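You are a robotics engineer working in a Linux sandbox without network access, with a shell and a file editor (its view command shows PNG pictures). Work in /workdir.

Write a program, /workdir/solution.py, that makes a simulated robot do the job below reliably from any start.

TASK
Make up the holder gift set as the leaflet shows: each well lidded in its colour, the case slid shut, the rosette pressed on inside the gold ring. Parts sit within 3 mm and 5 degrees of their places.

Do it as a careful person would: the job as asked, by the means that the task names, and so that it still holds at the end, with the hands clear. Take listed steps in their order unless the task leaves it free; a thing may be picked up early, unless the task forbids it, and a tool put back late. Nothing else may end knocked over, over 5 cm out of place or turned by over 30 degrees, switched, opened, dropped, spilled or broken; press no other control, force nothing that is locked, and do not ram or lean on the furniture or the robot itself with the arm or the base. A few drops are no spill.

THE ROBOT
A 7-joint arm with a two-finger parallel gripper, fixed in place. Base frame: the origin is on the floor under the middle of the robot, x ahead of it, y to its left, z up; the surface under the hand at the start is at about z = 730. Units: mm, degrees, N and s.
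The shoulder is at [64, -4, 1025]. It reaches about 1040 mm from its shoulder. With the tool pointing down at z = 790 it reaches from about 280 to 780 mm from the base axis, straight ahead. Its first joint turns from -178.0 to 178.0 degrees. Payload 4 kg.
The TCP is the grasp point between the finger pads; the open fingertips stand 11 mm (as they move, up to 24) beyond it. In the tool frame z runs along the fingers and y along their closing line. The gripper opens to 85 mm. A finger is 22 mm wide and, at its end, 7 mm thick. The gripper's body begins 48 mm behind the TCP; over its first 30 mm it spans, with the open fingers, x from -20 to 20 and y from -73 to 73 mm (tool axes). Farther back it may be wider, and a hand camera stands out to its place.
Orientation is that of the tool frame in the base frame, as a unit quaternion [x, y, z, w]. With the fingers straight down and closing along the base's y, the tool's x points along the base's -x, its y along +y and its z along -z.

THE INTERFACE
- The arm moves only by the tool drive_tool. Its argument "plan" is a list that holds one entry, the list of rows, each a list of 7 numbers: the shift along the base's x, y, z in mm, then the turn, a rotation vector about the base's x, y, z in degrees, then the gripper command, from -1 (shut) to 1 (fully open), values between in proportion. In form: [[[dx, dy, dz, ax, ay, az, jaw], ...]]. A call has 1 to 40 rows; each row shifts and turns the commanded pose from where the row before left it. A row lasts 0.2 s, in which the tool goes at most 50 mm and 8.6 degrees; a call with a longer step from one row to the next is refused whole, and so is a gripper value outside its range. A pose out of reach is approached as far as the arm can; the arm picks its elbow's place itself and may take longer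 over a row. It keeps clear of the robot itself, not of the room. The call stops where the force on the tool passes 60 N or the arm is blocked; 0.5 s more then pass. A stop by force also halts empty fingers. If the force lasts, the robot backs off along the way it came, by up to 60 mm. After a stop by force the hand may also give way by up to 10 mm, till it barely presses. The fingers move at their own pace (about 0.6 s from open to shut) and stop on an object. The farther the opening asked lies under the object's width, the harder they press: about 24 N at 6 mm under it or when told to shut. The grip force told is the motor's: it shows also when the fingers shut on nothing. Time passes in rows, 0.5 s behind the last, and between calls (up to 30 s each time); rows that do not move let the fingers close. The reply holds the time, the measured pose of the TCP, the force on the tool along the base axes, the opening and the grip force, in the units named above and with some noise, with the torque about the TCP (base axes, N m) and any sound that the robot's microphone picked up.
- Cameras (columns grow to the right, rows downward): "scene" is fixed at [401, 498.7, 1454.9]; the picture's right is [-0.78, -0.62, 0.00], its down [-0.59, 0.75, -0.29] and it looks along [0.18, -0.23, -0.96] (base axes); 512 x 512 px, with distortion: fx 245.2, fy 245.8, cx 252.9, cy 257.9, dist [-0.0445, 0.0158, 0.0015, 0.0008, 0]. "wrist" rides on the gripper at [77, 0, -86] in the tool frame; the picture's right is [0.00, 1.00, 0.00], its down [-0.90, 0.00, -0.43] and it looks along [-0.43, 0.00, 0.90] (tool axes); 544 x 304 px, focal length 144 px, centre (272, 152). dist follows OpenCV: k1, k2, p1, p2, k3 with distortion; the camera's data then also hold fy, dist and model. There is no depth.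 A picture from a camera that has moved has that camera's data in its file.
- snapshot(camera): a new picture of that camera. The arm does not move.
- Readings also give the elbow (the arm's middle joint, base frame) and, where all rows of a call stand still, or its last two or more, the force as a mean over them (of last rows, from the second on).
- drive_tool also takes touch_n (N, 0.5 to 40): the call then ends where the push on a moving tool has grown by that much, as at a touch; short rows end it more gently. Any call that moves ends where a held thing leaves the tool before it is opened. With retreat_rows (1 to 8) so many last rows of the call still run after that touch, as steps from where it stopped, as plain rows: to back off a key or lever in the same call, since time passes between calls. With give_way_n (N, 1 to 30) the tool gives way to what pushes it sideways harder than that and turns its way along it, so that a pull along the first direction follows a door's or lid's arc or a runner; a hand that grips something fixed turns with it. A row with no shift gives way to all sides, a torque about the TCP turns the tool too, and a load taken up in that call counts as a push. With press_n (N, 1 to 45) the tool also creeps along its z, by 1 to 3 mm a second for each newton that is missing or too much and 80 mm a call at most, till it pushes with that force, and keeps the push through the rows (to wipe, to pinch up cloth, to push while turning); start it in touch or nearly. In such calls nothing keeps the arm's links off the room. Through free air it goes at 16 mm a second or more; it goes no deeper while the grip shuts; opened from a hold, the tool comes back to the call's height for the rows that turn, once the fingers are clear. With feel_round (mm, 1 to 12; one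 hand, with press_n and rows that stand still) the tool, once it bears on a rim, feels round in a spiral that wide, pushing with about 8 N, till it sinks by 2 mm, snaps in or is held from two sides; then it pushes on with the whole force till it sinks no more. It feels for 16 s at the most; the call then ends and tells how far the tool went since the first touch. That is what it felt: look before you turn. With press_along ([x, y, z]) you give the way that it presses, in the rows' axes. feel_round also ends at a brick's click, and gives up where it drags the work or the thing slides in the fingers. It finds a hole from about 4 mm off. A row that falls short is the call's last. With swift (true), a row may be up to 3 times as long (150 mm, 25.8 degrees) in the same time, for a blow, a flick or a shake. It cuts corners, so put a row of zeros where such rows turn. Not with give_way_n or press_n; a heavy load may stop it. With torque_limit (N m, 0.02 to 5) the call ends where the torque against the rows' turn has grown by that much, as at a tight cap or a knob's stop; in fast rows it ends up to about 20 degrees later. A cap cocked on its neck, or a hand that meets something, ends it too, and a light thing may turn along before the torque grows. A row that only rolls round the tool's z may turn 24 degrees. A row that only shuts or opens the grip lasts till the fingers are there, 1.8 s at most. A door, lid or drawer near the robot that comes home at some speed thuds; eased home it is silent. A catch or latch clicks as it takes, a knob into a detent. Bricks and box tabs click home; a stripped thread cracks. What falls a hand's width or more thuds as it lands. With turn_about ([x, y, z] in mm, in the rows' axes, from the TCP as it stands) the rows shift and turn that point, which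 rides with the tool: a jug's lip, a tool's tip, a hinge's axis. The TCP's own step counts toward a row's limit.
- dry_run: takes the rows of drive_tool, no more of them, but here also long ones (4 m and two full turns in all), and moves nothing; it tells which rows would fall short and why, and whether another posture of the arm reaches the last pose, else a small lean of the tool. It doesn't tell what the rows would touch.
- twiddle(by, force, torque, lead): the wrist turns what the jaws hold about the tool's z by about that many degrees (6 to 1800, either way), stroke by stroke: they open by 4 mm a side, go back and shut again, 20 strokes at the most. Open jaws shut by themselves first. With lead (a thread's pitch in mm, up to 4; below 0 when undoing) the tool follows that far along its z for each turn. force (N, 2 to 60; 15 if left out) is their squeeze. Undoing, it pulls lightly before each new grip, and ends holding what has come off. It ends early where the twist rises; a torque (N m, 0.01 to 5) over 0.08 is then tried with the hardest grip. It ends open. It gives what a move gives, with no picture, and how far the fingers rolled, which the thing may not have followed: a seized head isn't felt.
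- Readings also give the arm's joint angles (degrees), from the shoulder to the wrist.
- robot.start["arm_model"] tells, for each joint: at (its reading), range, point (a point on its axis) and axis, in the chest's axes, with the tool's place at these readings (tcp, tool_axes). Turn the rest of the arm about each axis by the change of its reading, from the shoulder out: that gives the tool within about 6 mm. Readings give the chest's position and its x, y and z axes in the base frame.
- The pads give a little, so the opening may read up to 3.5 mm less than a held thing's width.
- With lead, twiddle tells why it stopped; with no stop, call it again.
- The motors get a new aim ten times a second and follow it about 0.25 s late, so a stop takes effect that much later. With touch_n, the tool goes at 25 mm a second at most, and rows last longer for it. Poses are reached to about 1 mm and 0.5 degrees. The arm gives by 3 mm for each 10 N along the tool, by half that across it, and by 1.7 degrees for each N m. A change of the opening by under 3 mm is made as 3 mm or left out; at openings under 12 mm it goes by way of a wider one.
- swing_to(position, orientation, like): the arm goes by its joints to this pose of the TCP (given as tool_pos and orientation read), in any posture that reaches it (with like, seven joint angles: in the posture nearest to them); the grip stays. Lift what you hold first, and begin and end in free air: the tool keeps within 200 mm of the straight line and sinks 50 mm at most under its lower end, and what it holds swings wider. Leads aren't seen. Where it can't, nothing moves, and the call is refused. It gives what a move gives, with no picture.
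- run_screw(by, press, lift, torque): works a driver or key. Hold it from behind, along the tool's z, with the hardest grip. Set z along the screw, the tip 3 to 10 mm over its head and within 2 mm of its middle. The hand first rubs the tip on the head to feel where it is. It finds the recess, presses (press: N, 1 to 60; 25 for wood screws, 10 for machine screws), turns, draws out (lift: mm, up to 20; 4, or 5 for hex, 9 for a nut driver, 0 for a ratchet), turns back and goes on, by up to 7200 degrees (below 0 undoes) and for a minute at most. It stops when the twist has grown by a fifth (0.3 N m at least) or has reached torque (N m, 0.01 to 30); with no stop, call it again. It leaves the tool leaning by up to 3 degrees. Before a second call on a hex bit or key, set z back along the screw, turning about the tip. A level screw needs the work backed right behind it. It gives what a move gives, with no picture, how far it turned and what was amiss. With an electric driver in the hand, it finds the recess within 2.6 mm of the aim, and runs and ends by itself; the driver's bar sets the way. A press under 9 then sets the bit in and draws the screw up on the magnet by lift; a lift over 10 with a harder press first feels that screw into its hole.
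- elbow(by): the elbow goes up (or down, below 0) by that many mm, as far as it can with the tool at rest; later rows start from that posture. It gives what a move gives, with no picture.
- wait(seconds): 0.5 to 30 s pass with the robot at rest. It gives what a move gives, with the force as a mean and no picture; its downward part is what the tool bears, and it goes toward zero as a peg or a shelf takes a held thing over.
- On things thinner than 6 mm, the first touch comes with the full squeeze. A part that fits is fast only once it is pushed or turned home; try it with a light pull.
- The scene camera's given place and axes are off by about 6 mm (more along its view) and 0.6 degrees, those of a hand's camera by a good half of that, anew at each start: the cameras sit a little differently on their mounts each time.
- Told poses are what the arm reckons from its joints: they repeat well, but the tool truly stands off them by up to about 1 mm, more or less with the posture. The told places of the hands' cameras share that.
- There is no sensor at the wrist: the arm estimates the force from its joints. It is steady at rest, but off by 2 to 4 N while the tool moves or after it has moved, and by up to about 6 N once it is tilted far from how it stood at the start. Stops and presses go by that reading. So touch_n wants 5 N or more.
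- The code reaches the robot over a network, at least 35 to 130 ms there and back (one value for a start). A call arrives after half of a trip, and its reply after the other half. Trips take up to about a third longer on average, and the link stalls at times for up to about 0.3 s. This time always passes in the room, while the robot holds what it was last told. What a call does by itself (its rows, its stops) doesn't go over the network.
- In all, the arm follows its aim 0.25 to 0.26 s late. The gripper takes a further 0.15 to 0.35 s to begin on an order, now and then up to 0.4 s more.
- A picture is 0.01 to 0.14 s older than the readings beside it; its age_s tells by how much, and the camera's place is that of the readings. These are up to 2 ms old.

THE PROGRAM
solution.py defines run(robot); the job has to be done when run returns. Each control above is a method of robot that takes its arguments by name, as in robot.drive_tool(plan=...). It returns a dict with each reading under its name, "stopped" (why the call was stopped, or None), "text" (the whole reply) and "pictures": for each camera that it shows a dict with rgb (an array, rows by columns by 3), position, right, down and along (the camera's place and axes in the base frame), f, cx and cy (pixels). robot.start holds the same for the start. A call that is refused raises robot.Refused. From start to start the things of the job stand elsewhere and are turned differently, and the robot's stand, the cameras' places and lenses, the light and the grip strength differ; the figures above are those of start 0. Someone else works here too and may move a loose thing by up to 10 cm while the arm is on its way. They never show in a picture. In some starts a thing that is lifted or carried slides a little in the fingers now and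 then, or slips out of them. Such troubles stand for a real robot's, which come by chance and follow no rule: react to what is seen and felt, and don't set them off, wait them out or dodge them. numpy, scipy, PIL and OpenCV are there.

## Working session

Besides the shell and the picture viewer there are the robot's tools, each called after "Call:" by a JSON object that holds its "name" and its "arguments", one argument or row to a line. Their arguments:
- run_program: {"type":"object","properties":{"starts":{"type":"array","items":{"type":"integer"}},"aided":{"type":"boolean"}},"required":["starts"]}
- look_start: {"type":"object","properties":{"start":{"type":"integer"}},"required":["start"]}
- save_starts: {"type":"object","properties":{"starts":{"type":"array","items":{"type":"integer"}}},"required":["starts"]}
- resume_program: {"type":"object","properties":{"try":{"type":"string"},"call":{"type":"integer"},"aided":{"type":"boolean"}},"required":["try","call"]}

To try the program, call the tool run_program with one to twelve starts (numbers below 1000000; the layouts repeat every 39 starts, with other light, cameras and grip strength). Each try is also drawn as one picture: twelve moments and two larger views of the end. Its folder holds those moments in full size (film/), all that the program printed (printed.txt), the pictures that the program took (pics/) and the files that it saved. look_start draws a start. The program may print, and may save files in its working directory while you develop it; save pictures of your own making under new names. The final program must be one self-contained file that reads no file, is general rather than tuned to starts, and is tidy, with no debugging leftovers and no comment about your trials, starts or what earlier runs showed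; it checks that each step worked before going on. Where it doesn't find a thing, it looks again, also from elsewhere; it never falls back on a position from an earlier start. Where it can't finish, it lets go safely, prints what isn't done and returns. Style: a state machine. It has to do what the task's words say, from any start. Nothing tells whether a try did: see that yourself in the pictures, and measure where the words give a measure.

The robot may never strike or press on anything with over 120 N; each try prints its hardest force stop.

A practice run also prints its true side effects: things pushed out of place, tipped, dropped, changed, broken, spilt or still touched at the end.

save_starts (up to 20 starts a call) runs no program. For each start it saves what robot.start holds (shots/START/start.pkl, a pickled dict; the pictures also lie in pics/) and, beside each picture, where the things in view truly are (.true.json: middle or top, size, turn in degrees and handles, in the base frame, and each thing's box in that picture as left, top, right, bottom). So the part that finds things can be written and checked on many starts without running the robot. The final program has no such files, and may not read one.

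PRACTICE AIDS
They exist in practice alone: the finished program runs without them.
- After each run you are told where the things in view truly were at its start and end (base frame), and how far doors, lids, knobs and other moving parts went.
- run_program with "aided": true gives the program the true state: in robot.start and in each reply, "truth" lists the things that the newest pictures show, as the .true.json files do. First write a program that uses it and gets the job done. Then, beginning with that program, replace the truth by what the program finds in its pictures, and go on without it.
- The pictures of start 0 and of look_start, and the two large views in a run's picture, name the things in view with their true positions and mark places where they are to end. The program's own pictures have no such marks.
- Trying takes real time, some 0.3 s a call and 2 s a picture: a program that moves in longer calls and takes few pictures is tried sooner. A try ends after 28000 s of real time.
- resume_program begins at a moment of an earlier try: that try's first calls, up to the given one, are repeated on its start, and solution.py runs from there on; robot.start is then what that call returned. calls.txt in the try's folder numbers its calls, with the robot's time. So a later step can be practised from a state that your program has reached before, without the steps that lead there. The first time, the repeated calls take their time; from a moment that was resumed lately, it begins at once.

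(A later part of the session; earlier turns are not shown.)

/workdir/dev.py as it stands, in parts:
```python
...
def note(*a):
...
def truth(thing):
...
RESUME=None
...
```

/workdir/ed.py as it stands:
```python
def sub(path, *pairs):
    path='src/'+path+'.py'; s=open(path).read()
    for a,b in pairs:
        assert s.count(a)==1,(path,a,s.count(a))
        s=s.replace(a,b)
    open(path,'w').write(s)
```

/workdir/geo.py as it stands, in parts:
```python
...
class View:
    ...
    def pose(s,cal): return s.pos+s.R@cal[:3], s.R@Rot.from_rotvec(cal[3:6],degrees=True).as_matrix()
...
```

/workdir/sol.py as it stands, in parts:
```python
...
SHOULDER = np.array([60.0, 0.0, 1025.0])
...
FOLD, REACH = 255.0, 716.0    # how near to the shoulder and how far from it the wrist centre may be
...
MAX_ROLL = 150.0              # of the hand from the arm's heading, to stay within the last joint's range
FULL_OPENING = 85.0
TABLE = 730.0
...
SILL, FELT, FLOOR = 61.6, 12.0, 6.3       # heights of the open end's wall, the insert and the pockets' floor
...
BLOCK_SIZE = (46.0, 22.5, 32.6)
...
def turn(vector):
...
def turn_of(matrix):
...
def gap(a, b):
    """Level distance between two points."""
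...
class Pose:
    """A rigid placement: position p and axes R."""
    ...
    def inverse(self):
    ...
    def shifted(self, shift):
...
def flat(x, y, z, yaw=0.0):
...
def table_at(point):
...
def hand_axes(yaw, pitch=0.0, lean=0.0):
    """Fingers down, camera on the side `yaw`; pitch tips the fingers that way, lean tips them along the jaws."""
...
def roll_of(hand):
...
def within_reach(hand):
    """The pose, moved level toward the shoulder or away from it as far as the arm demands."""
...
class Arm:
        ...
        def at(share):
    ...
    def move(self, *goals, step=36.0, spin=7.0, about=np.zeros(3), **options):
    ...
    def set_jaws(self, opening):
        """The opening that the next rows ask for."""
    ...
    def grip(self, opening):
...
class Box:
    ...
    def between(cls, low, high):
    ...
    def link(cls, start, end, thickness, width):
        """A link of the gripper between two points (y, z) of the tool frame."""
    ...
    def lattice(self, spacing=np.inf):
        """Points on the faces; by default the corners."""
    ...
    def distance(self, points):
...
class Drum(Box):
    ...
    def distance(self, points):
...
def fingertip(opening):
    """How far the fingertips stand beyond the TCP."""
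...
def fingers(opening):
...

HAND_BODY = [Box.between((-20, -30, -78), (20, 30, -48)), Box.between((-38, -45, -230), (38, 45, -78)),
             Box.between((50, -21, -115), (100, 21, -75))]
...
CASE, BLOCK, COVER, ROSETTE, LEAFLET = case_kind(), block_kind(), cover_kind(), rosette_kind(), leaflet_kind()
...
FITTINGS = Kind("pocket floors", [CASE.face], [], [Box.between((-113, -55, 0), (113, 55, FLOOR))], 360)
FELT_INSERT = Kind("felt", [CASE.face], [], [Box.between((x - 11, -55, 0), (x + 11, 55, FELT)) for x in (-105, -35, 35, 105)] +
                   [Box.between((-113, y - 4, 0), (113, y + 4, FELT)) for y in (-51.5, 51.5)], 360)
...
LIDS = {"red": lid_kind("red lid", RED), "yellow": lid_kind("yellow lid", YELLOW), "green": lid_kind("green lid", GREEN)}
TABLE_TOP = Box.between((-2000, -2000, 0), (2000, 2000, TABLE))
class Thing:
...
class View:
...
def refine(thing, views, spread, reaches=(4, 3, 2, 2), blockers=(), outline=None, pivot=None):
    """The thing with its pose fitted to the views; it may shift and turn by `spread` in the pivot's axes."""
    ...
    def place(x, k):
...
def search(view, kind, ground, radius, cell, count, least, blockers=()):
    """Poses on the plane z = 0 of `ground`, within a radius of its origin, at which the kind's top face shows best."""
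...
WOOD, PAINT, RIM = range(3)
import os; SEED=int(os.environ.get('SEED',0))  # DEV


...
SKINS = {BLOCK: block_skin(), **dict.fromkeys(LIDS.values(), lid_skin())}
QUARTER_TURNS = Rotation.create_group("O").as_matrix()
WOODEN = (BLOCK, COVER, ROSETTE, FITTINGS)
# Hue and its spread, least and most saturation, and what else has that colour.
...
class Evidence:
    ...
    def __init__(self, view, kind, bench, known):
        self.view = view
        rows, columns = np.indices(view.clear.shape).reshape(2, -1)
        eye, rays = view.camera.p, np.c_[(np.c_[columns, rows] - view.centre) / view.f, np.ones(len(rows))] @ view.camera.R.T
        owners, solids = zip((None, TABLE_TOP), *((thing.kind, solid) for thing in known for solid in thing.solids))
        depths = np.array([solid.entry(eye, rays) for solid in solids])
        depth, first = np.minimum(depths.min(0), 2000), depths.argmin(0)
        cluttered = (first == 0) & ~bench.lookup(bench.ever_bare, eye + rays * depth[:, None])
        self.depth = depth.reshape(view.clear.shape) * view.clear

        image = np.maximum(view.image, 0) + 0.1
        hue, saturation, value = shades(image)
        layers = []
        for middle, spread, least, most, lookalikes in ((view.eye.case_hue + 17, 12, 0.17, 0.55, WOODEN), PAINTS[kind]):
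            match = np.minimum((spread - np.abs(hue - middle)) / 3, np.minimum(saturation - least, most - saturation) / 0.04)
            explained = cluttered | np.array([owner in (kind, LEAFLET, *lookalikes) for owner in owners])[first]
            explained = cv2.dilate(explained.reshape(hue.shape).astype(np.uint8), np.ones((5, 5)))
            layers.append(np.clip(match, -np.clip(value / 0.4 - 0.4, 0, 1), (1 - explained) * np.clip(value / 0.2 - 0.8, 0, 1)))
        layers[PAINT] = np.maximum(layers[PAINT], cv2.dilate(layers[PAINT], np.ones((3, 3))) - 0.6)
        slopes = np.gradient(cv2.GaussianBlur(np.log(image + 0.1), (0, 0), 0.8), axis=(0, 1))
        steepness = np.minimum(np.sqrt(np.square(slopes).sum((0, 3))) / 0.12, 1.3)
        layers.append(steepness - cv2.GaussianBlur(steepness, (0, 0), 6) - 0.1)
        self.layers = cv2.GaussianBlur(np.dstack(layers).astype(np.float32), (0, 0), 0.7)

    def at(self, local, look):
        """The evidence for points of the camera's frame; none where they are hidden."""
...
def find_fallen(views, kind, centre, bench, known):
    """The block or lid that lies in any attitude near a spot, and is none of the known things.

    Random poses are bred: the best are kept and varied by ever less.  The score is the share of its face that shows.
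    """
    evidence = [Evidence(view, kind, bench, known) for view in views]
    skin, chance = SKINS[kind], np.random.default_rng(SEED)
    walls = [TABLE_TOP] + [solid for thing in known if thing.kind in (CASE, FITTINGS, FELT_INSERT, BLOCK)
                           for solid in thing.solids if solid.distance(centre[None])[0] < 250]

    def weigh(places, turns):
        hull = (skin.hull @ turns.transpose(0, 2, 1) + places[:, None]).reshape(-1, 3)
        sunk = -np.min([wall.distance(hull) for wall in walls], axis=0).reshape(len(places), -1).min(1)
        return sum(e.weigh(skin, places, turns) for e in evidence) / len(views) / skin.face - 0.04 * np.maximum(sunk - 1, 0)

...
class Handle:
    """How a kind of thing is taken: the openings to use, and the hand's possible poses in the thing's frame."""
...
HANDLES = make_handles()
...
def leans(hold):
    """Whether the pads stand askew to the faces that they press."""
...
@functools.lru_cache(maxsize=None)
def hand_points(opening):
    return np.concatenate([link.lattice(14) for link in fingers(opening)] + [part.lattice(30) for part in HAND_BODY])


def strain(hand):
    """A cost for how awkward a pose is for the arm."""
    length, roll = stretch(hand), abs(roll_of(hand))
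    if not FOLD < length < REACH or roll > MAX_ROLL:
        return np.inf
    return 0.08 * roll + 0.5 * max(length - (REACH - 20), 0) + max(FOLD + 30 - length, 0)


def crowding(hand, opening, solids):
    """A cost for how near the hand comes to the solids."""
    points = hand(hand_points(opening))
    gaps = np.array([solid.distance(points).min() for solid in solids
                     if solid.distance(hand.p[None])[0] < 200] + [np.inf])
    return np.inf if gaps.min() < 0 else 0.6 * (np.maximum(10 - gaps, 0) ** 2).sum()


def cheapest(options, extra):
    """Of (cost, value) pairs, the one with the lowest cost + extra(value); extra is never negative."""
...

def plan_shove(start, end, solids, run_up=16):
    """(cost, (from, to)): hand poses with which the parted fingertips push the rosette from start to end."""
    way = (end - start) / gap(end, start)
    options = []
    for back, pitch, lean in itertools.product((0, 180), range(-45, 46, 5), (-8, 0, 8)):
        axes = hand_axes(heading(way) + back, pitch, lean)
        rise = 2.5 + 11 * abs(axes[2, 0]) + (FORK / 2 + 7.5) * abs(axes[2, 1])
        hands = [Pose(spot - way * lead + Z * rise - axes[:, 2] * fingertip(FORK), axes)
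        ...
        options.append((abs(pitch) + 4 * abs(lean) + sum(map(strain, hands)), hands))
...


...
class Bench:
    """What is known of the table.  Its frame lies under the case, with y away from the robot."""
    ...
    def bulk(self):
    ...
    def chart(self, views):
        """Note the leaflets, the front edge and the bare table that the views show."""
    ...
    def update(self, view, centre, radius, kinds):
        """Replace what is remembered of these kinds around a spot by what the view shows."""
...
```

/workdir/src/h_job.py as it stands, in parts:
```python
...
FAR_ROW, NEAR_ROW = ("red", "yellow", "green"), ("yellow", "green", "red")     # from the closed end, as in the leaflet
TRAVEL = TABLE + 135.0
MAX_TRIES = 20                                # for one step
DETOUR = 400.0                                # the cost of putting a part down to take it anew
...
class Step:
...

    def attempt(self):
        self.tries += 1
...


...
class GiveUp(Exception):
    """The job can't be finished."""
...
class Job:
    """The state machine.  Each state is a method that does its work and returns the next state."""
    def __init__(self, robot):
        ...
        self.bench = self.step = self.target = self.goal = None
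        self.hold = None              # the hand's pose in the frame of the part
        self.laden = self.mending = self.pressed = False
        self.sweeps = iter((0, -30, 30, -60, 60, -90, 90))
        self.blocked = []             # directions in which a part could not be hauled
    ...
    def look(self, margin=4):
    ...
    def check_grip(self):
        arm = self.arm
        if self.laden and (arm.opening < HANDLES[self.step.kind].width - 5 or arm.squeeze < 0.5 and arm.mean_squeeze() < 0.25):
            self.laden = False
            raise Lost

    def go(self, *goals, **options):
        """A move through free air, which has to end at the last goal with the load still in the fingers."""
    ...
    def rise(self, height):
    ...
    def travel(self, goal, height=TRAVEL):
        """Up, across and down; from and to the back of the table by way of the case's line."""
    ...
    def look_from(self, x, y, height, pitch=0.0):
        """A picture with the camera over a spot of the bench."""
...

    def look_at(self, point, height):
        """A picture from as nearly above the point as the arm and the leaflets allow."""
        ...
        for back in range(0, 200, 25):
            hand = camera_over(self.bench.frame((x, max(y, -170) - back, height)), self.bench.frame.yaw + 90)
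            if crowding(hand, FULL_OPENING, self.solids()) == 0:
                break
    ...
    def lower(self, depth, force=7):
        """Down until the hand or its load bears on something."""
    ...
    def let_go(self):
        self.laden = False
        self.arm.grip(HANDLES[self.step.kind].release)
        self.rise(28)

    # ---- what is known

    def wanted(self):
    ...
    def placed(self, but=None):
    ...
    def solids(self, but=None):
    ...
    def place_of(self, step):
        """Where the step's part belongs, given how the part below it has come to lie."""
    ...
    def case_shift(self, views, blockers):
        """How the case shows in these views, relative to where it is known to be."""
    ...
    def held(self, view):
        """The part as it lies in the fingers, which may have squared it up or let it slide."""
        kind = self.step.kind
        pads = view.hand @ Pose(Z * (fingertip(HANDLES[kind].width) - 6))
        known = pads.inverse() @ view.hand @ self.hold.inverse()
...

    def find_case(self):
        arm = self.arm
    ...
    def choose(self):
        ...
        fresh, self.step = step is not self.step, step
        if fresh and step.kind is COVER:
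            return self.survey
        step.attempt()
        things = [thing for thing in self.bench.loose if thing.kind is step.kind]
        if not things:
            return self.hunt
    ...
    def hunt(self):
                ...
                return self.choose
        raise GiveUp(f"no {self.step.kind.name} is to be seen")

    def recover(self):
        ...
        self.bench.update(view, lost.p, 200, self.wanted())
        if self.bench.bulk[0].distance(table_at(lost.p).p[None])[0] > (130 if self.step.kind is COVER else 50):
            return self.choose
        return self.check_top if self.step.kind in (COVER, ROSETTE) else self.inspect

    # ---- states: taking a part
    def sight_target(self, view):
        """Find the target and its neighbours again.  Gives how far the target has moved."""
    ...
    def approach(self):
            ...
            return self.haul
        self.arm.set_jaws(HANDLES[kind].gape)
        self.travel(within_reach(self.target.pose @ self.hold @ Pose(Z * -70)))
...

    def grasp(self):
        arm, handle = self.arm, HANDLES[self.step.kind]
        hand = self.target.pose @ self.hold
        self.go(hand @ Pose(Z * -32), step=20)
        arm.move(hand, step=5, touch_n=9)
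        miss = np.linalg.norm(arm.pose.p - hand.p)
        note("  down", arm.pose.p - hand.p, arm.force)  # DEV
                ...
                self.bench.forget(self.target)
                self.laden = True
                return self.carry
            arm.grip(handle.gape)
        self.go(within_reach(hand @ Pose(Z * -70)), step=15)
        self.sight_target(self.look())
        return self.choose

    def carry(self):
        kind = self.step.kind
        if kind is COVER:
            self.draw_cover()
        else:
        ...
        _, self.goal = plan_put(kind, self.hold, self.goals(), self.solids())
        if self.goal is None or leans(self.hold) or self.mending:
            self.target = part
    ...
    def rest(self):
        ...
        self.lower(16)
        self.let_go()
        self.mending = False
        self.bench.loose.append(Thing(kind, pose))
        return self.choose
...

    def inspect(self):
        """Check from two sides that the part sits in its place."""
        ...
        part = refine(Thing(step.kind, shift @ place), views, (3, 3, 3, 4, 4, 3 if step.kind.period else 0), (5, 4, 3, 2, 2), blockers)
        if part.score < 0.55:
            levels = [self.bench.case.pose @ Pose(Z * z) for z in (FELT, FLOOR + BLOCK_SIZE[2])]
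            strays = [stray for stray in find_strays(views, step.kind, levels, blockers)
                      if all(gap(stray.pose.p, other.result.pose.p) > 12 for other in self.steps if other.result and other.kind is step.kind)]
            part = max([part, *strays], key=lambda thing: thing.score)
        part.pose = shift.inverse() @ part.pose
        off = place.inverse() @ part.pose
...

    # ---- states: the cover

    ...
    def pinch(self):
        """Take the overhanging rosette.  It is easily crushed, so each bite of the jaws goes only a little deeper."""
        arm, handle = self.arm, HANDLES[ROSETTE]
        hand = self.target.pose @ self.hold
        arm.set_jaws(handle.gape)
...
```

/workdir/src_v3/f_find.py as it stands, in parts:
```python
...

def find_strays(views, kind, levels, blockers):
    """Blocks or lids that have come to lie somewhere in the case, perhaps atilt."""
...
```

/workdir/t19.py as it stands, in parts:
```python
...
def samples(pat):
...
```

```bash
cd /workdir && cp -r src src_v4 && python3 - <<'E'
from ed import sub
sub('f_strays',("WOODEN = (BLOCK, COVER, ROSETTE, FITTINGS)","WOODEN = (BLOCK, COVER, ROSETTE, FITTINGS, *LIDS.values())"),
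("image = np.maximum(view.image, 0) + 0.1","image = cv2.GaussianBlur(np.maximum(view.image, 0), (0, 0), 0.6) + 0.1"),
("np.log(image + 0.1), (0, 0), 0.8)","np.log(image + 0.1), (0, 0), 0.6)"),
("import os; SEED=int(os.environ.get('SEED',0))  # DEV\n",""),("default_rng(SEED)","default_rng()"))
s=open('src/f_find.py').read()
i=s.index('def find_strays'); j=s.index('def find_case')
open('src/f_find.py','w').write(s[:i]+s[j:])
sub('d_shapes',("Box.between((-38, -45, -230), (38, 45, -78))","Box.between((-38, -45, -320), (38, 45, -78))"))
sub('g_plan',
('''def hand_points(opening):
    return np.concatenate([link.lattice(14) for link in fingers(opening)] + [part.lattice(30) for part in HAND_BODY])
''','''def hand_points(opening, spacing):
    return np.concatenate([link.lattice(spacing) for link in fingers(opening)] + [part.lattice(2.1 * spacing) for part in HAND_BODY])
'''),
('''    if not FOLD < length < REACH or roll > MAX_ROLL:
''','''    if not FOLD < length < REACH or roll > MAX_ROLL or hand.R[:2, 2] @ (hand.p - SHOULDER)[:2] < -0.5 * gap(hand.p, SHOULDER):
'''),
('def crowding(hand, opening, solids):','def crowding(hand, opening, solids, spacing=14):'),
('hand(hand_points(opening))','hand(hand_points(opening, spacing))'),
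('''def plan_shove(''','''def pinches(kind):
    """(width, point, closing line, a line square to it): where the jaws can get a block or a lid between them."""
    if kind is BLOCK:
        return [(width, np.array([x, 0, BLOCK_SIZE[2] / 2]) + side * reach, line, side)
                for width, line, other, reach in ((2 * BLOCK_SIZE[1], Y, Z, 4), (BLOCK_SIZE[2], Z, Y, 11))
                for x in (-32, -16, 0, 16, 32) for side in (other, -other)]
    return [(width, Z * z, turn(Z * yaw) @ Y, Z) for width, z in ((14.0, 19.0), (42.0, 8.0)) for yaw in range(0, 180, 10)]


TILTS = [(pitch, lean) for pitch in range(-50, 51, 5) for lean in range(-50, 51, 5) if np.hypot(pitch, lean) < 52]
UPWARD = np.array([hand_axes(0, *tilt)[2] for tilt in TILTS])       # the vertical, in the frame of a hand so tilted


def plan_tipping(kind, hold, handle):
    """(cost, pose): the hand's tilt and height over the table at which a part so held, when let go, is most nearly upright."""
    part = hold.inverse()
    lowest = (part(SKINS[kind].point + SKINS[kind].middle) @ UPWARD.T).min(0)
    fall = np.maximum(lowest + 3 - (hand_points(handle.release, 60) @ UPWARD.T).min(0), 0)
    tilt = np.degrees(np.arccos(np.clip(UPWARD @ part.R[:, 2], -1, 1)))
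    costs = tilt + 100 * np.clip((tilt - 35) / 15, 0, 1) + 3 * fall + 0.4 * np.hypot(*np.transpose(TILTS))
    best = costs.argmin()
    return costs[best], Pose(Z * (fall - lowest)[best], hand_axes(0, *TILTS[best]))


def plan_rescue(thing, solids, tried):
    """(handle, hold): how to take a part that lies in any attitude, but not with one of the hand poses tried before."""
    options = []
    for width, point, line, square in pinches(thing.kind):
        handle = Handle(width, width + 14, width + 10)
        for way, swing, askew in itertools.product((line, -line), range(0, 360, 10), (0, -9, 9) if thing.kind is BLOCK else (0,)):
            axes = turn(way * swing) @ np.c_[np.cross(way, square), way, square] @ turn(X * askew)
            slope = np.degrees(np.arccos(np.clip(-thing.pose.R[2] @ axes[:, 2], -1, 1)))
            if slope < 52:
                for across, depth in ((0, 3),) if thing.kind is BLOCK else itertools.product((-5, 0, 5), (3, 7)):
                    hold = Pose(point + axes @ (across, 0, depth - fingertip(width)), axes)
                    cost = strain(thing.pose @ hold) + 0.4 * slope + 3 * abs(askew) + abs(across) + 30 / depth
                    if cost < np.inf:
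                        cost += plan_tipping(thing.kind, hold, handle)[0] + 0.5 * abs(point[0])
                        options.append((cost, (handle, hold)))

    def narrowness(option):
        handle, hand = option[0], thing.pose @ option[1]
        cost = crowding(hand, handle.gape, solids, 8) + crowding(option[1], handle.gape, thing.kind.solids, 8) / 4
        cost += 200 * sum(np.linalg.norm(turn_of(hand.R @ other.R.T)) + np.linalg.norm(hand.p - other.p) < 25 for other in tried)
        return cost if cost == np.inf else cost + sum(crowding(hand @ Pose(Z * -back), handle.gape, solids, 8) for back in (20, 45, 70)) / 3

    return cheapest(options, narrowness)[1]


def plan_laying(part, hold, handle, bench, solids):
    """The hand's pose for laying a fallen part down on the open table, or None."""
    tipped = plan_tipping(part.kind, hold, handle)[1]
    footprint = (tipped @ hold.inverse())(SKINS[part.kind].hull + SKINS[part.kind].middle)
    options = []
    for x, y, yaw in itertools.product(range(-330, 241, 30), range(-200, 61, 20), range(0, 360, 30)):
        spot = bench.frame @ flat(x, y, 0, yaw)
        room = bench.room(spot(footprint)).min()
        if room > 5:
            cost = strain(spot @ tipped) + 0.03 * gap(spot.p, part.pose.p) + 0.2 * abs(y + 140) + max(45 - room, 0)
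            options.append((cost, spot))

    def narrowness(spot):
        near = min(solid.distance(spot(footprint)).min() for solid in solids)
        return 2 * max(30 - near, 0) + sum(crowding(spot @ tipped @ Pose(Z * -back), handle.release, solids) for back in (0, 25))

    spot = cheapest(options, narrowness)[1]
    return spot and spot @ tipped


def plan_shove('''))
sub('h_job',
('''        self.hold = None              # the hand's pose in the frame of the part
        self.laden = self.mending = self.pressed = False
''','''        self.handle = self.hold = None          # how the part is held, and the hand's pose in its frame
        self.laden = self.pressed = False
        self.mishaps = []             # where parts have fallen or been laid down askew
        self.tried = []               # hand poses with which a fallen part could not be taken
'''),
('''    def attempt(self):''','''    def attempt(self):'''),
("arm.opening < HANDLES[self.step.kind].width - 5","arm.opening < self.handle.width - 5"),
('''        self.laden = False
        self.arm.grip(HANDLES[self.step.kind].release)
        self.rise(28)
''','''        self.laden = False
        self.arm.grip(self.handle.release)
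        self.rise(28)
'''),
('''    def look_at(self, point, height):''','''    def look_at(self, point, height, pitch=0.0):'''),
("self.bench.frame.yaw + 90)\n            if crowding","self.bench.frame.yaw + 90, pitch)\n            if crowding"),
('''        step.attempt()
        things =''','''        step.attempt()
        self.handle = HANDLES[step.kind]
        things ='''),
('''        raise GiveUp(f"no {self.step.kind.name} is to be seen")
''','''        for spot in self.mishaps[::-1] + [self.bench.frame((x, -110, 0)) for x in (0, -250, 250)] if self.step.kind in SKINS else ():
            if self.find_stray(spot):
                return self.rescue
        raise GiveUp(f"no {self.step.kind.name} is to be seen")
'''),
('''        self.arm.grip(HANDLES[self.step.kind].release)
        self.rise(28)
        self.arm.set_jaws(FULL_OPENING)
''','''        self.let_go()
        self.arm.set_jaws(FULL_OPENING)
'''),
('''        if self.bench.bulk[0].distance(table_at(lost.p).p[None])[0] > (130 if self.step.kind is COVER else 50):
            return self.choose
        return self.check_top if self.step.kind in (COVER, ROSETTE) else self.inspect
''','''        if self.step.kind in SKINS:
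            self.mishaps.append(lost.p)
            return self.inspect if gap(lost.p, self.place_of(self.step).p) < 25 else self.examine
        return self.check_top if self.bench.bulk[0].distance(table_at(lost.p).p[None])[0] < 130 else self.choose
'''),
('''    def grasp(self):
        arm, handle = self.arm, HANDLES[self.step.kind]
        hand = self.target.pose @ self.hold
        self.go(hand @ Pose(Z * -32), step=20)
        arm.move(hand, step=5, touch_n=9)
''','''    def take(self, clear):
        """Go in to the hold, feeling the way over the last `clear` mm, and shut the jaws.  Draws back if they miss."""
        arm, handle = self.arm, self.handle
        hand = self.target.pose @ self.hold
        self.go(within_reach(hand @ Pose(Z * -clear)), step=20)
        arm.move(hand, step=5, touch_n=9)
'''),
('''                self.laden = True
                return self.carry
            arm.grip(handle.gape)
        self.go(within_reach(hand @ Pose(Z * -70)), step=15)
        self.sight_target(self.look())
''','''                self.laden = True
                return True
            arm.grip(handle.gape)
        self.go(within_reach(hand @ Pose(Z * -70)), step=15)
        return False

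    def grasp(self):
        if self.take(32):
            return self.carry
        self.sight_target(self.look())
'''),
(" or leans(self.hold) or self.mending:"," or leans(self.hold):"),
("        self.mending = False\n",""),
('''        if part.score < 0.55:
            levels = [self.bench.case.pose @ Pose(Z * z) for z in (FELT, FLOOR + BLOCK_SIZE[2])]
            strays = [stray for stray in find_strays(views, step.kind, levels, blockers)
                      if all(gap(stray.pose.p, other.result.pose.p) > 12 for other in self.steps if other.result and other.kind is step.kind)]
            part = max([part, *strays], key=lambda thing: thing.score)
''',''),
)
s=open('src/h_job.py').read()
i=s.index('    def inspect(self):'); j=s.index('    # ---- states: the cover')
s=s[:i]+'''    def verify(self, step):
        """Look from two sides whether the step's part sits in its place.  If so, that is the step's result."""
        place, step.result = self.place_of(step), None
        x = self.bench.frame.inverse()(place.p)[0]
        self.arm.set_jaws(60)
        views = [self.look_from(x + side, 20, 215) for side in (-40, 40)]
        shift = self.case_shift(views, self.placed())
        blockers = self.bench.case.solids + self.placed()
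        part = refine(Thing(step.kind, shift @ place), views, (3, 3, 3, 4, 4, 3 if step.kind.period else 0), (5, 4, 3, 2, 2), blockers)
        part.pose = shift.inverse() @ part.pose
        off = place.inverse() @ part.pose
        note("  result", part.score, off.p, turn_of(off.R), *truth(part))  # DEV
        if part.score > 0.55 and np.abs(off.p).max() < 3 and np.abs(turn_of(off.R)).max() < 4.5:
            step.result = part
        else:
            self.mishaps.append(place.p)
        return step.result

    def inspect(self):
        return self.choose if self.verify(self.step) else self.examine

    def review(self):
        """Before the case is shut: check anew the lids near which something has fallen."""
        for step in self.steps:
            if step.kind in LIDS.values() and any(gap(spot, step.result.pose.p) < 90 for spot in self.mishaps) and not self.verify(step):
                self.step = step
                return self.examine
        return self.survey

    # ---- states: fallen blocks and lids

    def find_stray(self, spot):
        """Look from all sides for a part of the kind in hand that lies near the spot, but not plainly on the table."""
        bench, kind = self.bench, self.step.kind
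        self.arm.set_jaws(FULL_OPENING)
        views = [self.look_at(spot + bench.frame.R @ (x, y, 0), 235, pitch)
                 for x, y, pitch in ((0, -100, 35), (-100, 0, 20), (0, 70, 10), (100, 0, 20), (0, 0, 22))]
        bench.update(views[-1], spot, 230, self.wanted())
        known = [bench.case, Thing(FITTINGS, bench.case.pose), Thing(FELT_INSERT, bench.case.pose), *bench.leaflets, *bench.loose]
        self.target = find_fallen(views, kind, spot, bench, known + [step.result for step in self.steps if step.result])
        note("  stray", kind.name, self.target.score, bench.frame.inverse()(self.target.pose.p), self.target.pose.tilt, *truth(self.target))  # DEV
        return self.target.score > 0.05

    def examine(self):
        """Unless every part of the kind is known to stand ready, look closely where the last mishap was."""
        kind = self.step.kind
        ready = sum(thing.kind is kind for thing in self.bench.loose)
        needed = sum(step.kind is kind and not step.result for step in self.steps)
        return self.rescue if ready < needed and self.find_stray(self.mishaps[-1]) else self.choose

    def rescue(self):
        """Take a fallen part however it can be got at."""
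        self.step.attempt()
        plan = plan_rescue(self.target, self.solids() + [TABLE_TOP] + Thing(FELT_INSERT, self.bench.case.pose).solids, self.tried)
        if plan is None:
            raise GiveUp(f"a fallen {self.step.kind.name} lies where the fingers can't get at it")
        self.handle, self.hold = plan
        hand = self.target.pose @ self.hold
        note("  rescue", self.handle.width, "slope", 180 - hand.tilt, self.bench.frame.R.T @ hand.R[:, 2] * 10, "roll", roll_of(hand), self.hold.p)  # DEV
        self.arm.set_jaws(self.handle.gape)
        self.travel(within_reach(hand @ Pose(Z * -70)), HIGH_TRAVEL)
        if self.take(60):
            self.tried = []
            return self.lay
        self.tried.append(hand)
        self.mishaps.append(self.target.pose.p)
        return self.examine

    def lay(self):
        """Lay the part on the open table, turned as far toward upright as the wrist allows."""
        arm = self.arm
        hand = plan_laying(self.target, self.hold, self.handle, self.bench, self.solids())
        if hand is None:
            raise GiveUp(f"there is no room to lay a fallen {self.step.kind.name} down")
        note("  lay", self.bench.frame.inverse()(hand.p), "slope", 180 - hand.tilt, "tilt", (hand @ self.hold.inverse()).tilt)  # DEV
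        arm.shift(Z * 25, 5, touch_n=20)
        self.travel(within_reach(hand.shifted(Z * 12)), HIGH_TRAVEL)
        self.lower(14)
        self.laden = False
        arm.grip(self.handle.release)
        self.go(within_reach(arm.aim @ Pose(Z * -35)), step=7)
        self.mishaps.append(hand.p)
        arm.set_jaws(FULL_OPENING)
        self.bench.update(self.look_at(hand.p, 260), hand.p, 200, self.wanted())
        note("  lies", *truth(Thing(self.step.kind, hand)))  # DEV
        return self.examine

'''+s[j:]
s=s.replace('''        if fresh and step.kind is COVER:
            return self.survey''','''        if fresh and step.kind is COVER:
            return self.review''').replace('TRAVEL = TABLE + 135.0\n','TRAVEL, HIGH_TRAVEL = TABLE + 135.0, TABLE + 170.0\n')
s=s.replace('''        arm, handle = self.arm, HANDLES[ROSETTE]
''','''        arm, handle = self.arm, self.handle
''').replace("fingertip(HANDLES[kind].width)","fingertip(self.handle.width)").replace('''        kind = self.step.kind
        cost, self.hold = self.plan(self.target)''','''        kind = self.step.kind
        cost, self.hold = self.plan(self.target)''').replace("self.arm.set_jaws(HANDLES[kind].gape)","self.arm.set_jaws(self.handle.gape)")
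open('src/h_job.py','w').write(s)
E
cat > drop.py <<'E'

# dev: let parts go over the case walls
_carry=Job.carry
_DROPS={}
def carry(job):
    k=job.steps.index(job.step)
    if not _DROPS:
        seed=int(abs(REC.start['pictures']['wrist']['rgb'].astype(int).sum()))%100000; _DROPS['rng']=rng=np.random.default_rng(seed)
        _DROPS['todo']=set() if RESUME else {int(rng.integers(0,3)),*map(int,rng.choice(np.arange(3,9),NLID,replace=False))}
    rng=_DROPS['rng']
    if k not in _DROPS['todo']: return _carry(job)
    _DROPS['todo'].discard(k)
    job.rise(25); job.held(job.look(1)); F=job.bench.frame
    side=rng.choice(4,p=[.45,.3,.1,.15]); d=rng.uniform(-14,30)
    x,y=((rng.uniform(-100,100),-60+d),(-117+d,rng.uniform(-45,45)),(117-d,rng.uniform(-45,45)),(rng.uniform(-90,90),rng.uniform(-30,30)))[side]
    for _ in range(50):
        goal=flat(*F((x,y,0))[:2],TABLE+105,F.yaw+rng.choice([90,270])+rng.normal()*30)@job.hold
        if strain(goal)<np.inf: break
    job.travel(within_reach(goal)); job.arm.grip(job.handle.gape+8); note('DROP',job.step.kind.name,side,float(d)); job.laden=False
    raise Lost
Job.carry=carry
NLID=2
def stop(job): return None
Job.survey_=Job.survey
_review=Job.review
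def review(job):
    nxt=_review(job)
    return job.finish if nxt==job.survey else nxt
Job.review=review
E
python3 build.py dev.py drop.py && cat > t23.py <<'E'
from t19 import *
import time
S=samples('058*')
run,s,vs,case=S[12]
V=list(views(run)[0].values()); bench=Bench(case); bench.chart(V[5:8])
F=bench.frame
for name,th in [('lid135',Thing(LIDS['red'],F@Pose((20,-88,22),turn(X*-135)))),('lid135 open',Thing(LIDS['red'],F@Pose((-100,-150,22),turn(X*-135)))),('lid180',Thing(LIDS['red'],F@Pose((-100,-150,25.6),turn(X*180)))),
   ('edge',Thing(LIDS['red'],F@Pose((20,-66,21),turn(X*90)))),('blockside',Thing(BLOCK,F@Pose((0,10,34.5),turn(Z*30)@turn(X*90)))),('block180',Thing(BLOCK,F@Pose((-100,-150,32.6),turn(Z*30)@turn(X*180)))),('blockend',Thing(BLOCK,F@Pose((-100,-150,46),turn(Z*30)@turn(Y*90))))]:
    t=time.time(); p=plan_rescue(th,bench.solids()+[TABLE_TOP],[]); t1=time.time()
    if p is None: print(name,None); continue
    h=th.pose@p[1]; l=plan_laying(th,p[1],p[0],bench,bench.solids())
    print(name,p[0].width,p[1].p,'slope %.0f'%(180-h.tilt),F.R.T@h.R[:,2],'lay',F.inverse()(l.p),'%.0f tilt %.0f'%(180-l.tilt,(l@p[1].inverse()).tilt),'%.1f %.1f'%(t1-t,time.time()-t1))
E
python3 t23.py
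```

```text
lid135 42.0 [ -0.    -5.32 -11.21] slope 15 [ 0.    0.26 -0.97] lay [ 120.   -140.     29.21] 51 tilt 100 2.0 0.2
lid135 open 42.0 [ -0.   -11.71  -1.83] slope 5 [ 0.   -0.09 -1.  ] lay [ 150.   -140.     30.51] 50 tilt 80 0.6 0.2
lid180 42.0 [ 9.5  11.32 -4.4 ] slope 50 [-0.49  0.59 -0.64] lay [ 150.   -140.     33.03] 50 tilt 80 1.0 0.2
edge 14.0 [ 0.   13.1  36.52] slope 40 [-0.    0.64 -0.77] lay [ 150.   -140.     36.52] 50 tilt 0 0.6 0.1
blockside 32.6 [ 3.49 30.81 19.49] slope 13 [-0.23  0.05 -0.97] lay [-300.   -180.     48.17] 50 tilt 31 0.3 0.1
block180 45.0 [-14.45   0.     0.18] slope 50 [ 0.66  0.38 -0.64] lay [ 150.   -140.     59.56] 50 tilt 80 0.3 0.1
blockend 45.0 [-16.33   0.    29.73] slope 30 [-0.43 -0.25 -0.87] lay [-330.  -200.    40.1] 50 tilt 10 0.5 0.1
```

```bash
cd /workdir && python3 - <<'E'
from ed import sub
sub('g_plan',('''            options.append((cost, spot))

    def narrowness(spot):''','''            facing = (spot @ tipped @ hold.inverse()).R[:, 2] @ bench.frame.R[:, 1]       # a later grip comes from its top
            options.append((cost + 40 * max(facing, 0), spot))

    def narrowness(spot):'''))
E
python3 build.py dev.py drop.py
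cat > sd.py <<'E'
import sys,glob,re
for d in sorted(glob.glob(f'runs/{sys.argv[1]}*'),key=lambda d:int(d.split('start')[1])):
    print('#',d[5:],open(d+'/printed.txt').read().replace('\n','; ').replace('Not done: case slid shut; Not done: rosette pressed on;','')[:230])
    last=''
    for l in open(d+'/notes.txt'):
        if '== ' in l: last=l.split()[-1]
        if re.search(r'DROP|stray|  rescue |  lay |STOP|LOST|== hunt',l) and 'it sank' not in l or last=='rescue' and re.search(' (down|grip) ',l) or last=='lay' and 'lies' in l:
            l=re.sub(r'\s+',' ',l).replace('[ ','[').replace(' ]',']').replace('yaw -0.0 ','').replace('yaw 0.0 ','')
            if ' down ' in l:
                import numpy as np
                if np.abs(np.array(re.findall(r'down \[(.*?)\]',l)[0].split(),float)).max()<1.5: continue
            if ' lies ' in l: l=' -> '+l.split()[-1]
            if ' grip ' in l: l=' grip '+l.split()[2]
            if ' LOST' in l and prev: continue
            prev='DROP' in l
            print(('' if l[0]==' ' else '\n')+l[:110].strip(),end=' ')
    print()
E
```

```text
(no output)
```

Call:
{"name": "run_program", "arguments": {
  "starts": [1,2,3,4],
  "aided": true
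}}

```text
start 1: the program ran to its end; ended at 756 s after 368 calls; force stops 0; side effects: none; picture: runs/059_start1/film.png
truly, at the start (base frame, mm): waxed holder block middle [335.0, 411.0, 746.0], turned 48.0 degrees; waxed holder block middle [423.0, 553.0, 746.0], turned -149.0 degrees; waxed holder block middle [365.0, 302.0, 746.0], turned -152.0 degrees; knobbed lid middle [404.0, 210.0, 743.0], turned -68.0 degrees; knobbed lid middle [642.0, 130.0, 743.0], turned -174.0 degrees; knobbed lid middle [528.0, 185.0, 743.0], turned -56.0 degrees; knobbed lid middle [433.0, 450.0, 743.0], turned 154.0 degrees; knobbed lid middle [705.0, 194.0, 743.0], turned 51.0 degrees; knobbed lid middle [520.0, 49.0, 743.0], turned 55.0 degrees; sliding fretwork lid middle [713.0, 10.0, 748.0], turned -136.0 degrees; stick-on rosette middle [164.0, 426.0, 740.0], turned -107.0 degrees
truly, at the end (base frame, mm): waxed holder block middle [513.0, 369.0, 752.0], turned 45.0 degrees; waxed holder block middle [612.0, 270.0, 752.0], turned -135.0 degrees; waxed holder block middle [247.0, 498.0, 746.0], turned -57.0 degrees; knobbed lid middle [527.0, 384.0, 775.0], turned -58.0 degrees; knobbed lid middle [235.0, 516.0, 769.0], turned 27.0 degrees; knobbed lid middle [258.0, 479.0, 769.0], turned -29.0 degrees; knobbed lid middle [498.0, 353.0, 775.0], turned 153.0 degrees; knobbed lid middle [627.0, 284.0, 775.0], turned 66.0 degrees; knobbed lid middle [520.0, 49.0, 743.0], turned 55.0 degrees; sliding fretwork lid middle [713.0, 10.0, 748.0], turned -136.0 degrees; stick-on rosette middle [164.0, 426.0, 740.0], turned -107.0 degrees; wooden collar middle [136.0, 519.0, 754.0], turned -49.0 degrees; narrow ribbon reel middle [95.0, 560.0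, 763.0], turned 130.0 degrees; narrow ribbon reel middle [54.0, 601.0, 763.0], turned 130.0 degrees; narrow ribbon reel middle [13.0, 642.0, 763.0], turned 130.0 degrees; presentation case middle [562.0, 320.0, 766.0], turned -45.0 degrees
Stopped: no success with: green lid on the near well of block 2
Not done: green lid on the near well of block 2
Not done: red lid on the near well of block 3
Not done: case slid shut
Not done: rosette pressed on

start 2: the program ran to its end; ended at 529 s after 294 calls; force stops 0; side effects: none; picture: runs/059_start2/film.png
truly, at the start (base frame, mm): waxed holder block middle [265.0, 394.0, 746.0], turned -45.0 degrees; waxed holder block middle [180.0, 595.0, 746.0], turned -6.0 degrees; waxed holder block middle [271.0, 222.0, 746.0], turned -126.0 degrees; knobbed lid middle [348.0, 170.0, 743.0], turned 3.0 degrees; knobbed lid middle [366.0, 442.0, 743.0], turned -146.0 degrees; knobbed lid middle [438.0, 75.0, 743.0], turned 38.0 degrees; knobbed lid middle [426.0, 232.0, 743.0], turned -122.0 degrees; knobbed lid middle [480.0, 135.0, 743.0], turned 103.0 degrees; knobbed lid middle [583.0, 159.0, 743.0], turned 14.0 degrees; sliding fretwork lid middle [685.0, -18.0, 748.0], turned 93.0 degrees; stick-on rosette middle [324.0, 579.0, 740.0], turned 131.0 degrees; presentation case middle [490.0, 320.0, 766.0], turned -45.0 degrees
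truly, at the end (base frame, mm): waxed holder block middle [490.0, 320.0, 752.0], turned -135.0 degrees; waxed holder block middle [540.0, 270.0, 752.0], turned 45.0 degrees; waxed holder block middle [442.0, 370.0, 752.0], turned -135.0 degrees; knobbed lid middle [457.0, 385.0, 775.0], turned 18.0 degrees; knobbed lid middle [426.0, 354.0, 775.0], turned 144.0 degrees; knobbed lid middle [476.0, 304.0, 775.0], turned 103.0 degrees; knobbed lid middle [507.0, 335.0, 775.0], turned -126.0 degrees; knobbed lid middle [555.0, 284.0, 775.0], turned 110.0 degrees; knobbed lid middle [525.0, 254.0, 775.0], turned 29.0 degrees; sliding fretwork lid middle [685.0, -18.0, 748.0], turned 93.0 degrees; stick-on rosette middle [324.0, 579.0, 740.0], turned 131.0 degrees; presentation case middle [490.0, 320.0, 766.0], turned -45.0 degrees; leaflet middle [724.0, 398.0, 863.0], turned -41.0 degrees
Not done: case slid shut
Not done: rosette pressed on

start 3: the program ran to its end; ended at 1559 s after 716 calls; force stops 0; side effects: none; picture: runs/059_start3/film.png
truly, at the start (base frame, mm): waxed holder block middle [228.0, 536.0, 746.0], turned -173.0 degrees; waxed holder block middle [399.0, 515.0, 746.0], turned 164.0 degrees; waxed holder block middle [352.0, 394.0, 746.0], turned 103.0 degrees; knobbed lid middle [707.0, 263.0, 743.0], turned 78.0 degrees; knobbed lid middle [513.0, 204.0, 743.0], turned -136.0 degrees; knobbed lid middle [552.0, 143.0, 743.0], turned 123.0 degrees; knobbed lid middle [572.0, 657.0, 743.0], turned -143.0 degrees; knobbed lid middle [515.0, 317.0, 743.0], turned -71.0 degrees; knobbed lid middle [442.0, 286.0, 743.0], turned -61.0 degrees; sliding fretwork lid middle [783.0, 109.0, 749.0], turned 82.0 degrees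; stick-on rosette middle [380.0, 652.0, 740.0], turned -43.0 degrees; presentation case middle [596.0, 426.0, 766.0], turned -45.0 degrees
truly, at the end (base frame, mm): waxed holder block middle [598.0, 426.0, 752.0], turned -135.0 degrees; waxed holder block middle [648.0, 376.0, 752.0], turned -135.0 degrees; waxed holder block middle [548.0, 475.0, 752.0], turned 45.0 degrees; knobbed lid middle [569.0, 491.0, 791.0], turned 169.0 degrees; knobbed lid middle [513.0, 204.0, 743.0], turned -136.0 degrees; knobbed lid middle [552.0, 143.0, 743.0], turned 123.0 degrees; knobbed lid middle [572.0, 657.0, 743.0], turned -143.0 degrees; knobbed lid middle [515.0, 317.0, 743.0], turned -71.0 degrees; knobbed lid middle [561.0, 490.0, 766.0], turned 35.0 degrees; sliding fretwork lid middle [783.0, 109.0, 749.0], turned 82.0 degrees; stick-on rosette middle [380.0, 652.0, 740.0], turned -43.0 degrees; presentation case middle [597.0, 426.0, 766.0], turned -45.0 degrees; leaflet middle [859.0, 506.0, 863.0], turned -40.0 degrees; wooden collar middle [171.0, 625.0, 754.0], turned -49.0 degrees
Stopped: no success with: red lid on the far well of block 1
Not done: red lid on the far well of block 1
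Not done: yellow lid on the far well of block 2
Not done: green lid on the far well of block 3
Not done: yellow lid on the near well of block 1
Not done: green lid on the near well of block 2
Not done: red lid on the near well of block 3
Not done: case slid shut
Not done: rosette pressed on

start 4: the program ran to its end; ended at 594 s after 308 calls; force stops 0; side effects: none; picture: runs/059_start4/film.png
truly, at the start (base frame, mm): waxed holder block middle [181.0, 561.0, 746.0], turned 13.0 degrees; waxed holder block middle [200.0, 300.0, 746.0], turned 72.0 degrees; waxed holder block middle [274.0, 250.0, 746.0], turned 37.0 degrees; knobbed lid middle [595.0, 152.0, 743.0], turned 99.0 degrees; knobbed lid middle [448.0, 13.0, 743.0], turned 126.0 degrees; knobbed lid middle [393.0, 146.0, 743.0], turned -32.0 degrees; knobbed lid middle [377.0, 243.0, 743.0], turned -17.0 degrees; knobbed lid middle [272.0, 414.0, 743.0], turned -55.0 degrees; knobbed lid middle [484.0, 124.0, 743.0], turned -56.0 degrees; sliding fretwork lid middle [626.0, -68.0, 753.0], turned 137.0 degrees; stick-on rosette middle [361.0, 513.0, 740.0], turned 78.0 degrees; wooden collar middle [65.0, 519.0, 754.0], turned -49.0 degrees; narrow ribbon reel middle [24.0, 560.0, 763.0], turned 130.0 degrees; narrow ribbon reel middle [-17.0, 601.0, 763.0], turned 130.0 degrees; narrow ribbon reel middle [-58.0, 642.0, 763.0], turned 130.0 degrees
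truly, at the end (base frame, mm): waxed holder block middle [539.0, 270.0, 752.0], turned 45.0 degrees; waxed holder block middle [440.0, 368.0, 752.0], turned 45.0 degrees; waxed holder block middle [490.0, 320.0, 752.0], turned 45.0 degrees; knobbed lid middle [455.0, 384.0, 775.0], turned 128.0 degrees; knobbed lid middle [505.0, 335.0, 775.0], turned 158.0 degrees; knobbed lid middle [475.0, 303.0, 775.0], turned -32.0 degrees; knobbed lid middle [425.0, 352.0, 775.0], turned -50.0 degrees; knobbed lid middle [555.0, 285.0, 775.0], turned -85.0 degrees; knobbed lid middle [525.0, 254.0, 775.0], turned -42.0 degrees; sliding fretwork lid middle [626.0, -68.0, 753.0], turned 137.0 degrees; stick-on rosette middle [361.0, 513.0, 740.0], turned 78.0 degrees; presentation case middle [490.0, 320.0, 766.0], turned -45.0 degrees; leaflet middle [723.0, 492.0, 863.0], turned -48.0 degrees
Not done: case slid shut
Not done: rosette pressed on
```

```bash
cd /workdir && python3 sd.py 059 | cut -c1-260 | awk 'BEGIN{n=0} /^#/{n=0} {n++; if(n<26) print}'
```

```text
# 059_start1 Stopped: no success with: green lid on the near well of block 2; Not done: green lid on the near well of block 2; Not done: red lid on the near well of block 3;  

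[64] DROP block 0 -9.69 
[78] stray block 0.73 [-30.3 -116.2 22.5] 88.34 ERR [1.1 0.3 1.] yaw 0.4 tilt 90 
[78] rescue 32.60 slope 2.02 [0.1 0.3 -10.] roll -71.05 [32. 31.4 16.3] grip 33.30 
[82] lay [-300. -120. 47.6] slope 50.00 tilt 40.08 -> 180 
[99] stray block 1.24 [-317.5 -88.1 32.4] 178.97 ERR [0.4 -0.7 0.1] yaw -0.5 tilt 180 
[99] rescue 45.00 slope 49.79 [0.6 7.6 -6.5] roll -28.47 [-14.4 0. 0.2] grip 45.20 
[103] lay [-330. -100. 59.8] slope 50.00 tilt 79.58 -> 90 
[120] stray block 0.58 [-334.5 -111.2 45.3] 89.11 ERR [0.2 -1.7 -0.5] yaw 3.3 tilt 90 
[120] rescue 45.00 slope 49.11 [3.8 6.5 -6.5] roll -57.49 [-12.1 0. 34.7] grip 44.90 
[124] lay [-330. -80. 35.] slope 40.00 tilt 0.16 -> 0 
[177] DROP yellow lid 1 -13.47 
[191] stray yellow lid 0.32 [-187.4 -156.4 21.1] 136.53 ERR [0.9 0.4 -1.2] tilt 136 
[191] rescue 42.00 slope 26.64 [0.1 -4.5 -8.9] roll -1.66 [3.1 17.9 1.4] grip 41.60 
[195] lay [-300. -140. 32.3] slope 50.00 tilt 60.03 -> 0 
[268] DROP green lid 3 -7.86 
[282] stray green lid 0.95 [3. -21.5 36.9] 14.17 ERR [1.4 -0.6 3.4] tilt 33 
[282] rescue 14.00 slope 14.17 [2.4 -0.2 -9.7] roll 8.53 [0. 0. 40.3] grip 0.00 
[298] stray green lid 0.95 [5.2 -20.4 36.5] 13.49 ERR [2.5 -0.7 4.] tilt 37 
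[298] rescue 14.00 slope 13.49 [2.2 0.7 -9.7] roll -28.30 [-0. 0. 40.3] grip 14.50 
[302] lay [-330. -120. 39.9] slope 0.00 tilt 0.15 
[304] LOST at [-331.9 -118.3 31.7] 
[319] stray green lid 1.10 [-327.4 -104.8 29.3] 20.88 ERR [0.7 -0.7 2.2] tilt 36 
[319] rescue 42.00 slope 20.88 [-0. 3.6 -9.3] roll -1.94 [0. 0. 23.3] 
# 059_start2  

[26] DROP block 3 28.02 
[40] stray block 0.53 [-35. 8.6 14.4] 0.78 ERR [0.1 -0.2 1.7] yaw 0.4 tilt 0 
[40] rescue 45.00 slope 0.78 [-0.1 0.1 -10.] roll 64.51 [16. 0. 39.2] grip 44.80 
[44] lay [-330. -140. 40.2] slope 0.00 tilt 0.15 -> 0 
[178] STOP stopped in row 9: the held thing left the tool; the commanded pose is now the measured one 
[178] LOST at [-144.7 -7.1 99.9] 
[210] DROP green lid 0 -12.54 
[224] stray green lid 0.25 [3.9 -66.8 19.5] 84.12 ERR [-0.8 -2. 0.8] tilt 90 
[224] rescue 14.00 slope 24.20 [-0.3 4.1 -9.1] roll 9.69 [2.8 15.7 34.] grip 14.00 
[228] lay [-330. -140. 39.2] slope 50.00 tilt 9.78 -> 0 
# 059_start3 Stopped: no success with: red lid on the far well of block 1; Not done: red lid on the far well of block 1; Not done: yellow lid on the far well of block 2; Not done: green lid on the far well of block 3; Not done: yellow lid on t

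[26] DROP block 0 16.24 
[40] stray block 0.49 [-65.2 -44.6 50.7] 64.02 ERR [-1.2 0.4 -0.2] yaw 2.1 tilt 63 
[40] rescue 45.00 slope 14.13 [2.3 -0.8 -9.7] roll -6.85 [-16.3 0. 29.7] grip 45.10 
[44] lay [-330. -80. 39.2] slope 50.00 tilt 9.94 -> 0 
[114] DROP red lid 1 24.21 
[128] stray red lid 0.02 [-53.3 173.2 33.8] 24.26 ERR [131.1 26.5 32.5] tilt 0 
[170] stray red lid 0.86 [-71. 31.8 45.5] 13.07 ERR [-0.9 0.4 0.9] tilt 21 
[170] rescue 42.00 slope 9.41 [-0.9 1.4 -9.9] roll -1.08 [3.3 5.7 26.1] grip 41.30 
[174] lay [-60. -140. 26.2] slope 20.00 tilt 0.05 -> 0 
[191] stray red lid 0.01 [-126.2 86. 4.9] 30.72 ERR [53.5 -66.3 2.9] tilt 0 
[233] stray red lid 0.98 [-67.6 24.4 48.] 10.91 ERR [-1. -0.3 0.6] tilt 15 
[233] rescue 42.00 slope 3.95 [0.7 -0. -10.] roll 1.79 [-2. -1.7 23.1] grip 40.80 
[237] lay [-60. -140. 25.1] slope 0.00 tilt 9.90 -> 0 
[254] stray red lid 0.01 [-28.1 99.4 23.9] 48.34 ERR [39. 80. -4.6] tilt 175 
[296] stray red lid 0.99 [-74.1 22.1 48.4] 10.83 ERR [-1.1 0.1 0.9] tilt 15 
[296] rescue 14.00 slope 4.01 [-0.7 0.1 -10.] roll -8.04 [-0.6 -3.6 40.] grip 14.30 
[300] lay [-60. -140. 39.9] slope 10.00 tilt 0.17 -> 0 
[317] stray red lid 0.01 [-124.9 87.6 9.2] 44.17 ERR [54. -67.1 5.4] tilt 0 
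[359] stray red lid 1.00 [-71.7 22.8 49.6] 4.96 ERR [-1.4 0.3 1.3] tilt 9 
[359] rescue 14.00 slope 5.99 [-0.3 1. -9.9] roll -5.39 [3.5 1.3 40.] grip 14.30 
[363] lay [-60. -140. 39.1] slope 10.00 tilt 0.26 -> 0 
[380] stray red lid 0.01 [-123.7 84.1 14.9] 64.31 ERR [-52. 61.3 -16.5] tilt 173 
[422] stray red lid 0.94 [-69.2 26.6 44.3] 13.39 ERR [-1. 0.2 -1.3] tilt 24 
# 059_start4  

[66] DROP block 0 21.32 
[80] stray block 1.04 [-96.3 -38.7 73.3] 0.89 ERR [0.4 -0.3 0.6] yaw -0.2 tilt 0 
[80] rescue 45.00 slope 0.89 [0.1 0.1 -10.] roll 24.63 [0. 0. 39.2] grip 45.20 
[84] lay [-300. -120. 39.1] slope 0.00 tilt 0.13 -> 0 
[137] DROP yellow lid 0 27.76 
[151] stray yellow lid 0.95 [-52.6 -31.8 40.1] 1.23 ERR [0.4 1.1 0.9] tilt 0 
[151] rescue 14.00 slope 1.23 [0.1 -0.2 -10.] roll -1.03 [0. -0. 40.3] grip 14.30 
[155] lay [-300. -140. 40.4] slope 0.00 tilt 0.39 -> 0 
[209] DROP yellow lid 1 27.62 
[223] stray yellow lid 0.72 [-92.4 -8.6 41.5] 42.06 ERR [0.3 0.1 3.] tilt 46 
[223] rescue 42.00 slope 3.82 [0.4 -0.5 -10.] roll -88.00 [-15.3 -5.6 19.6] grip 41.10 
[227] lay [-300. -140. 27.6] slope 25.00 tilt 14.72 -> 0 
```

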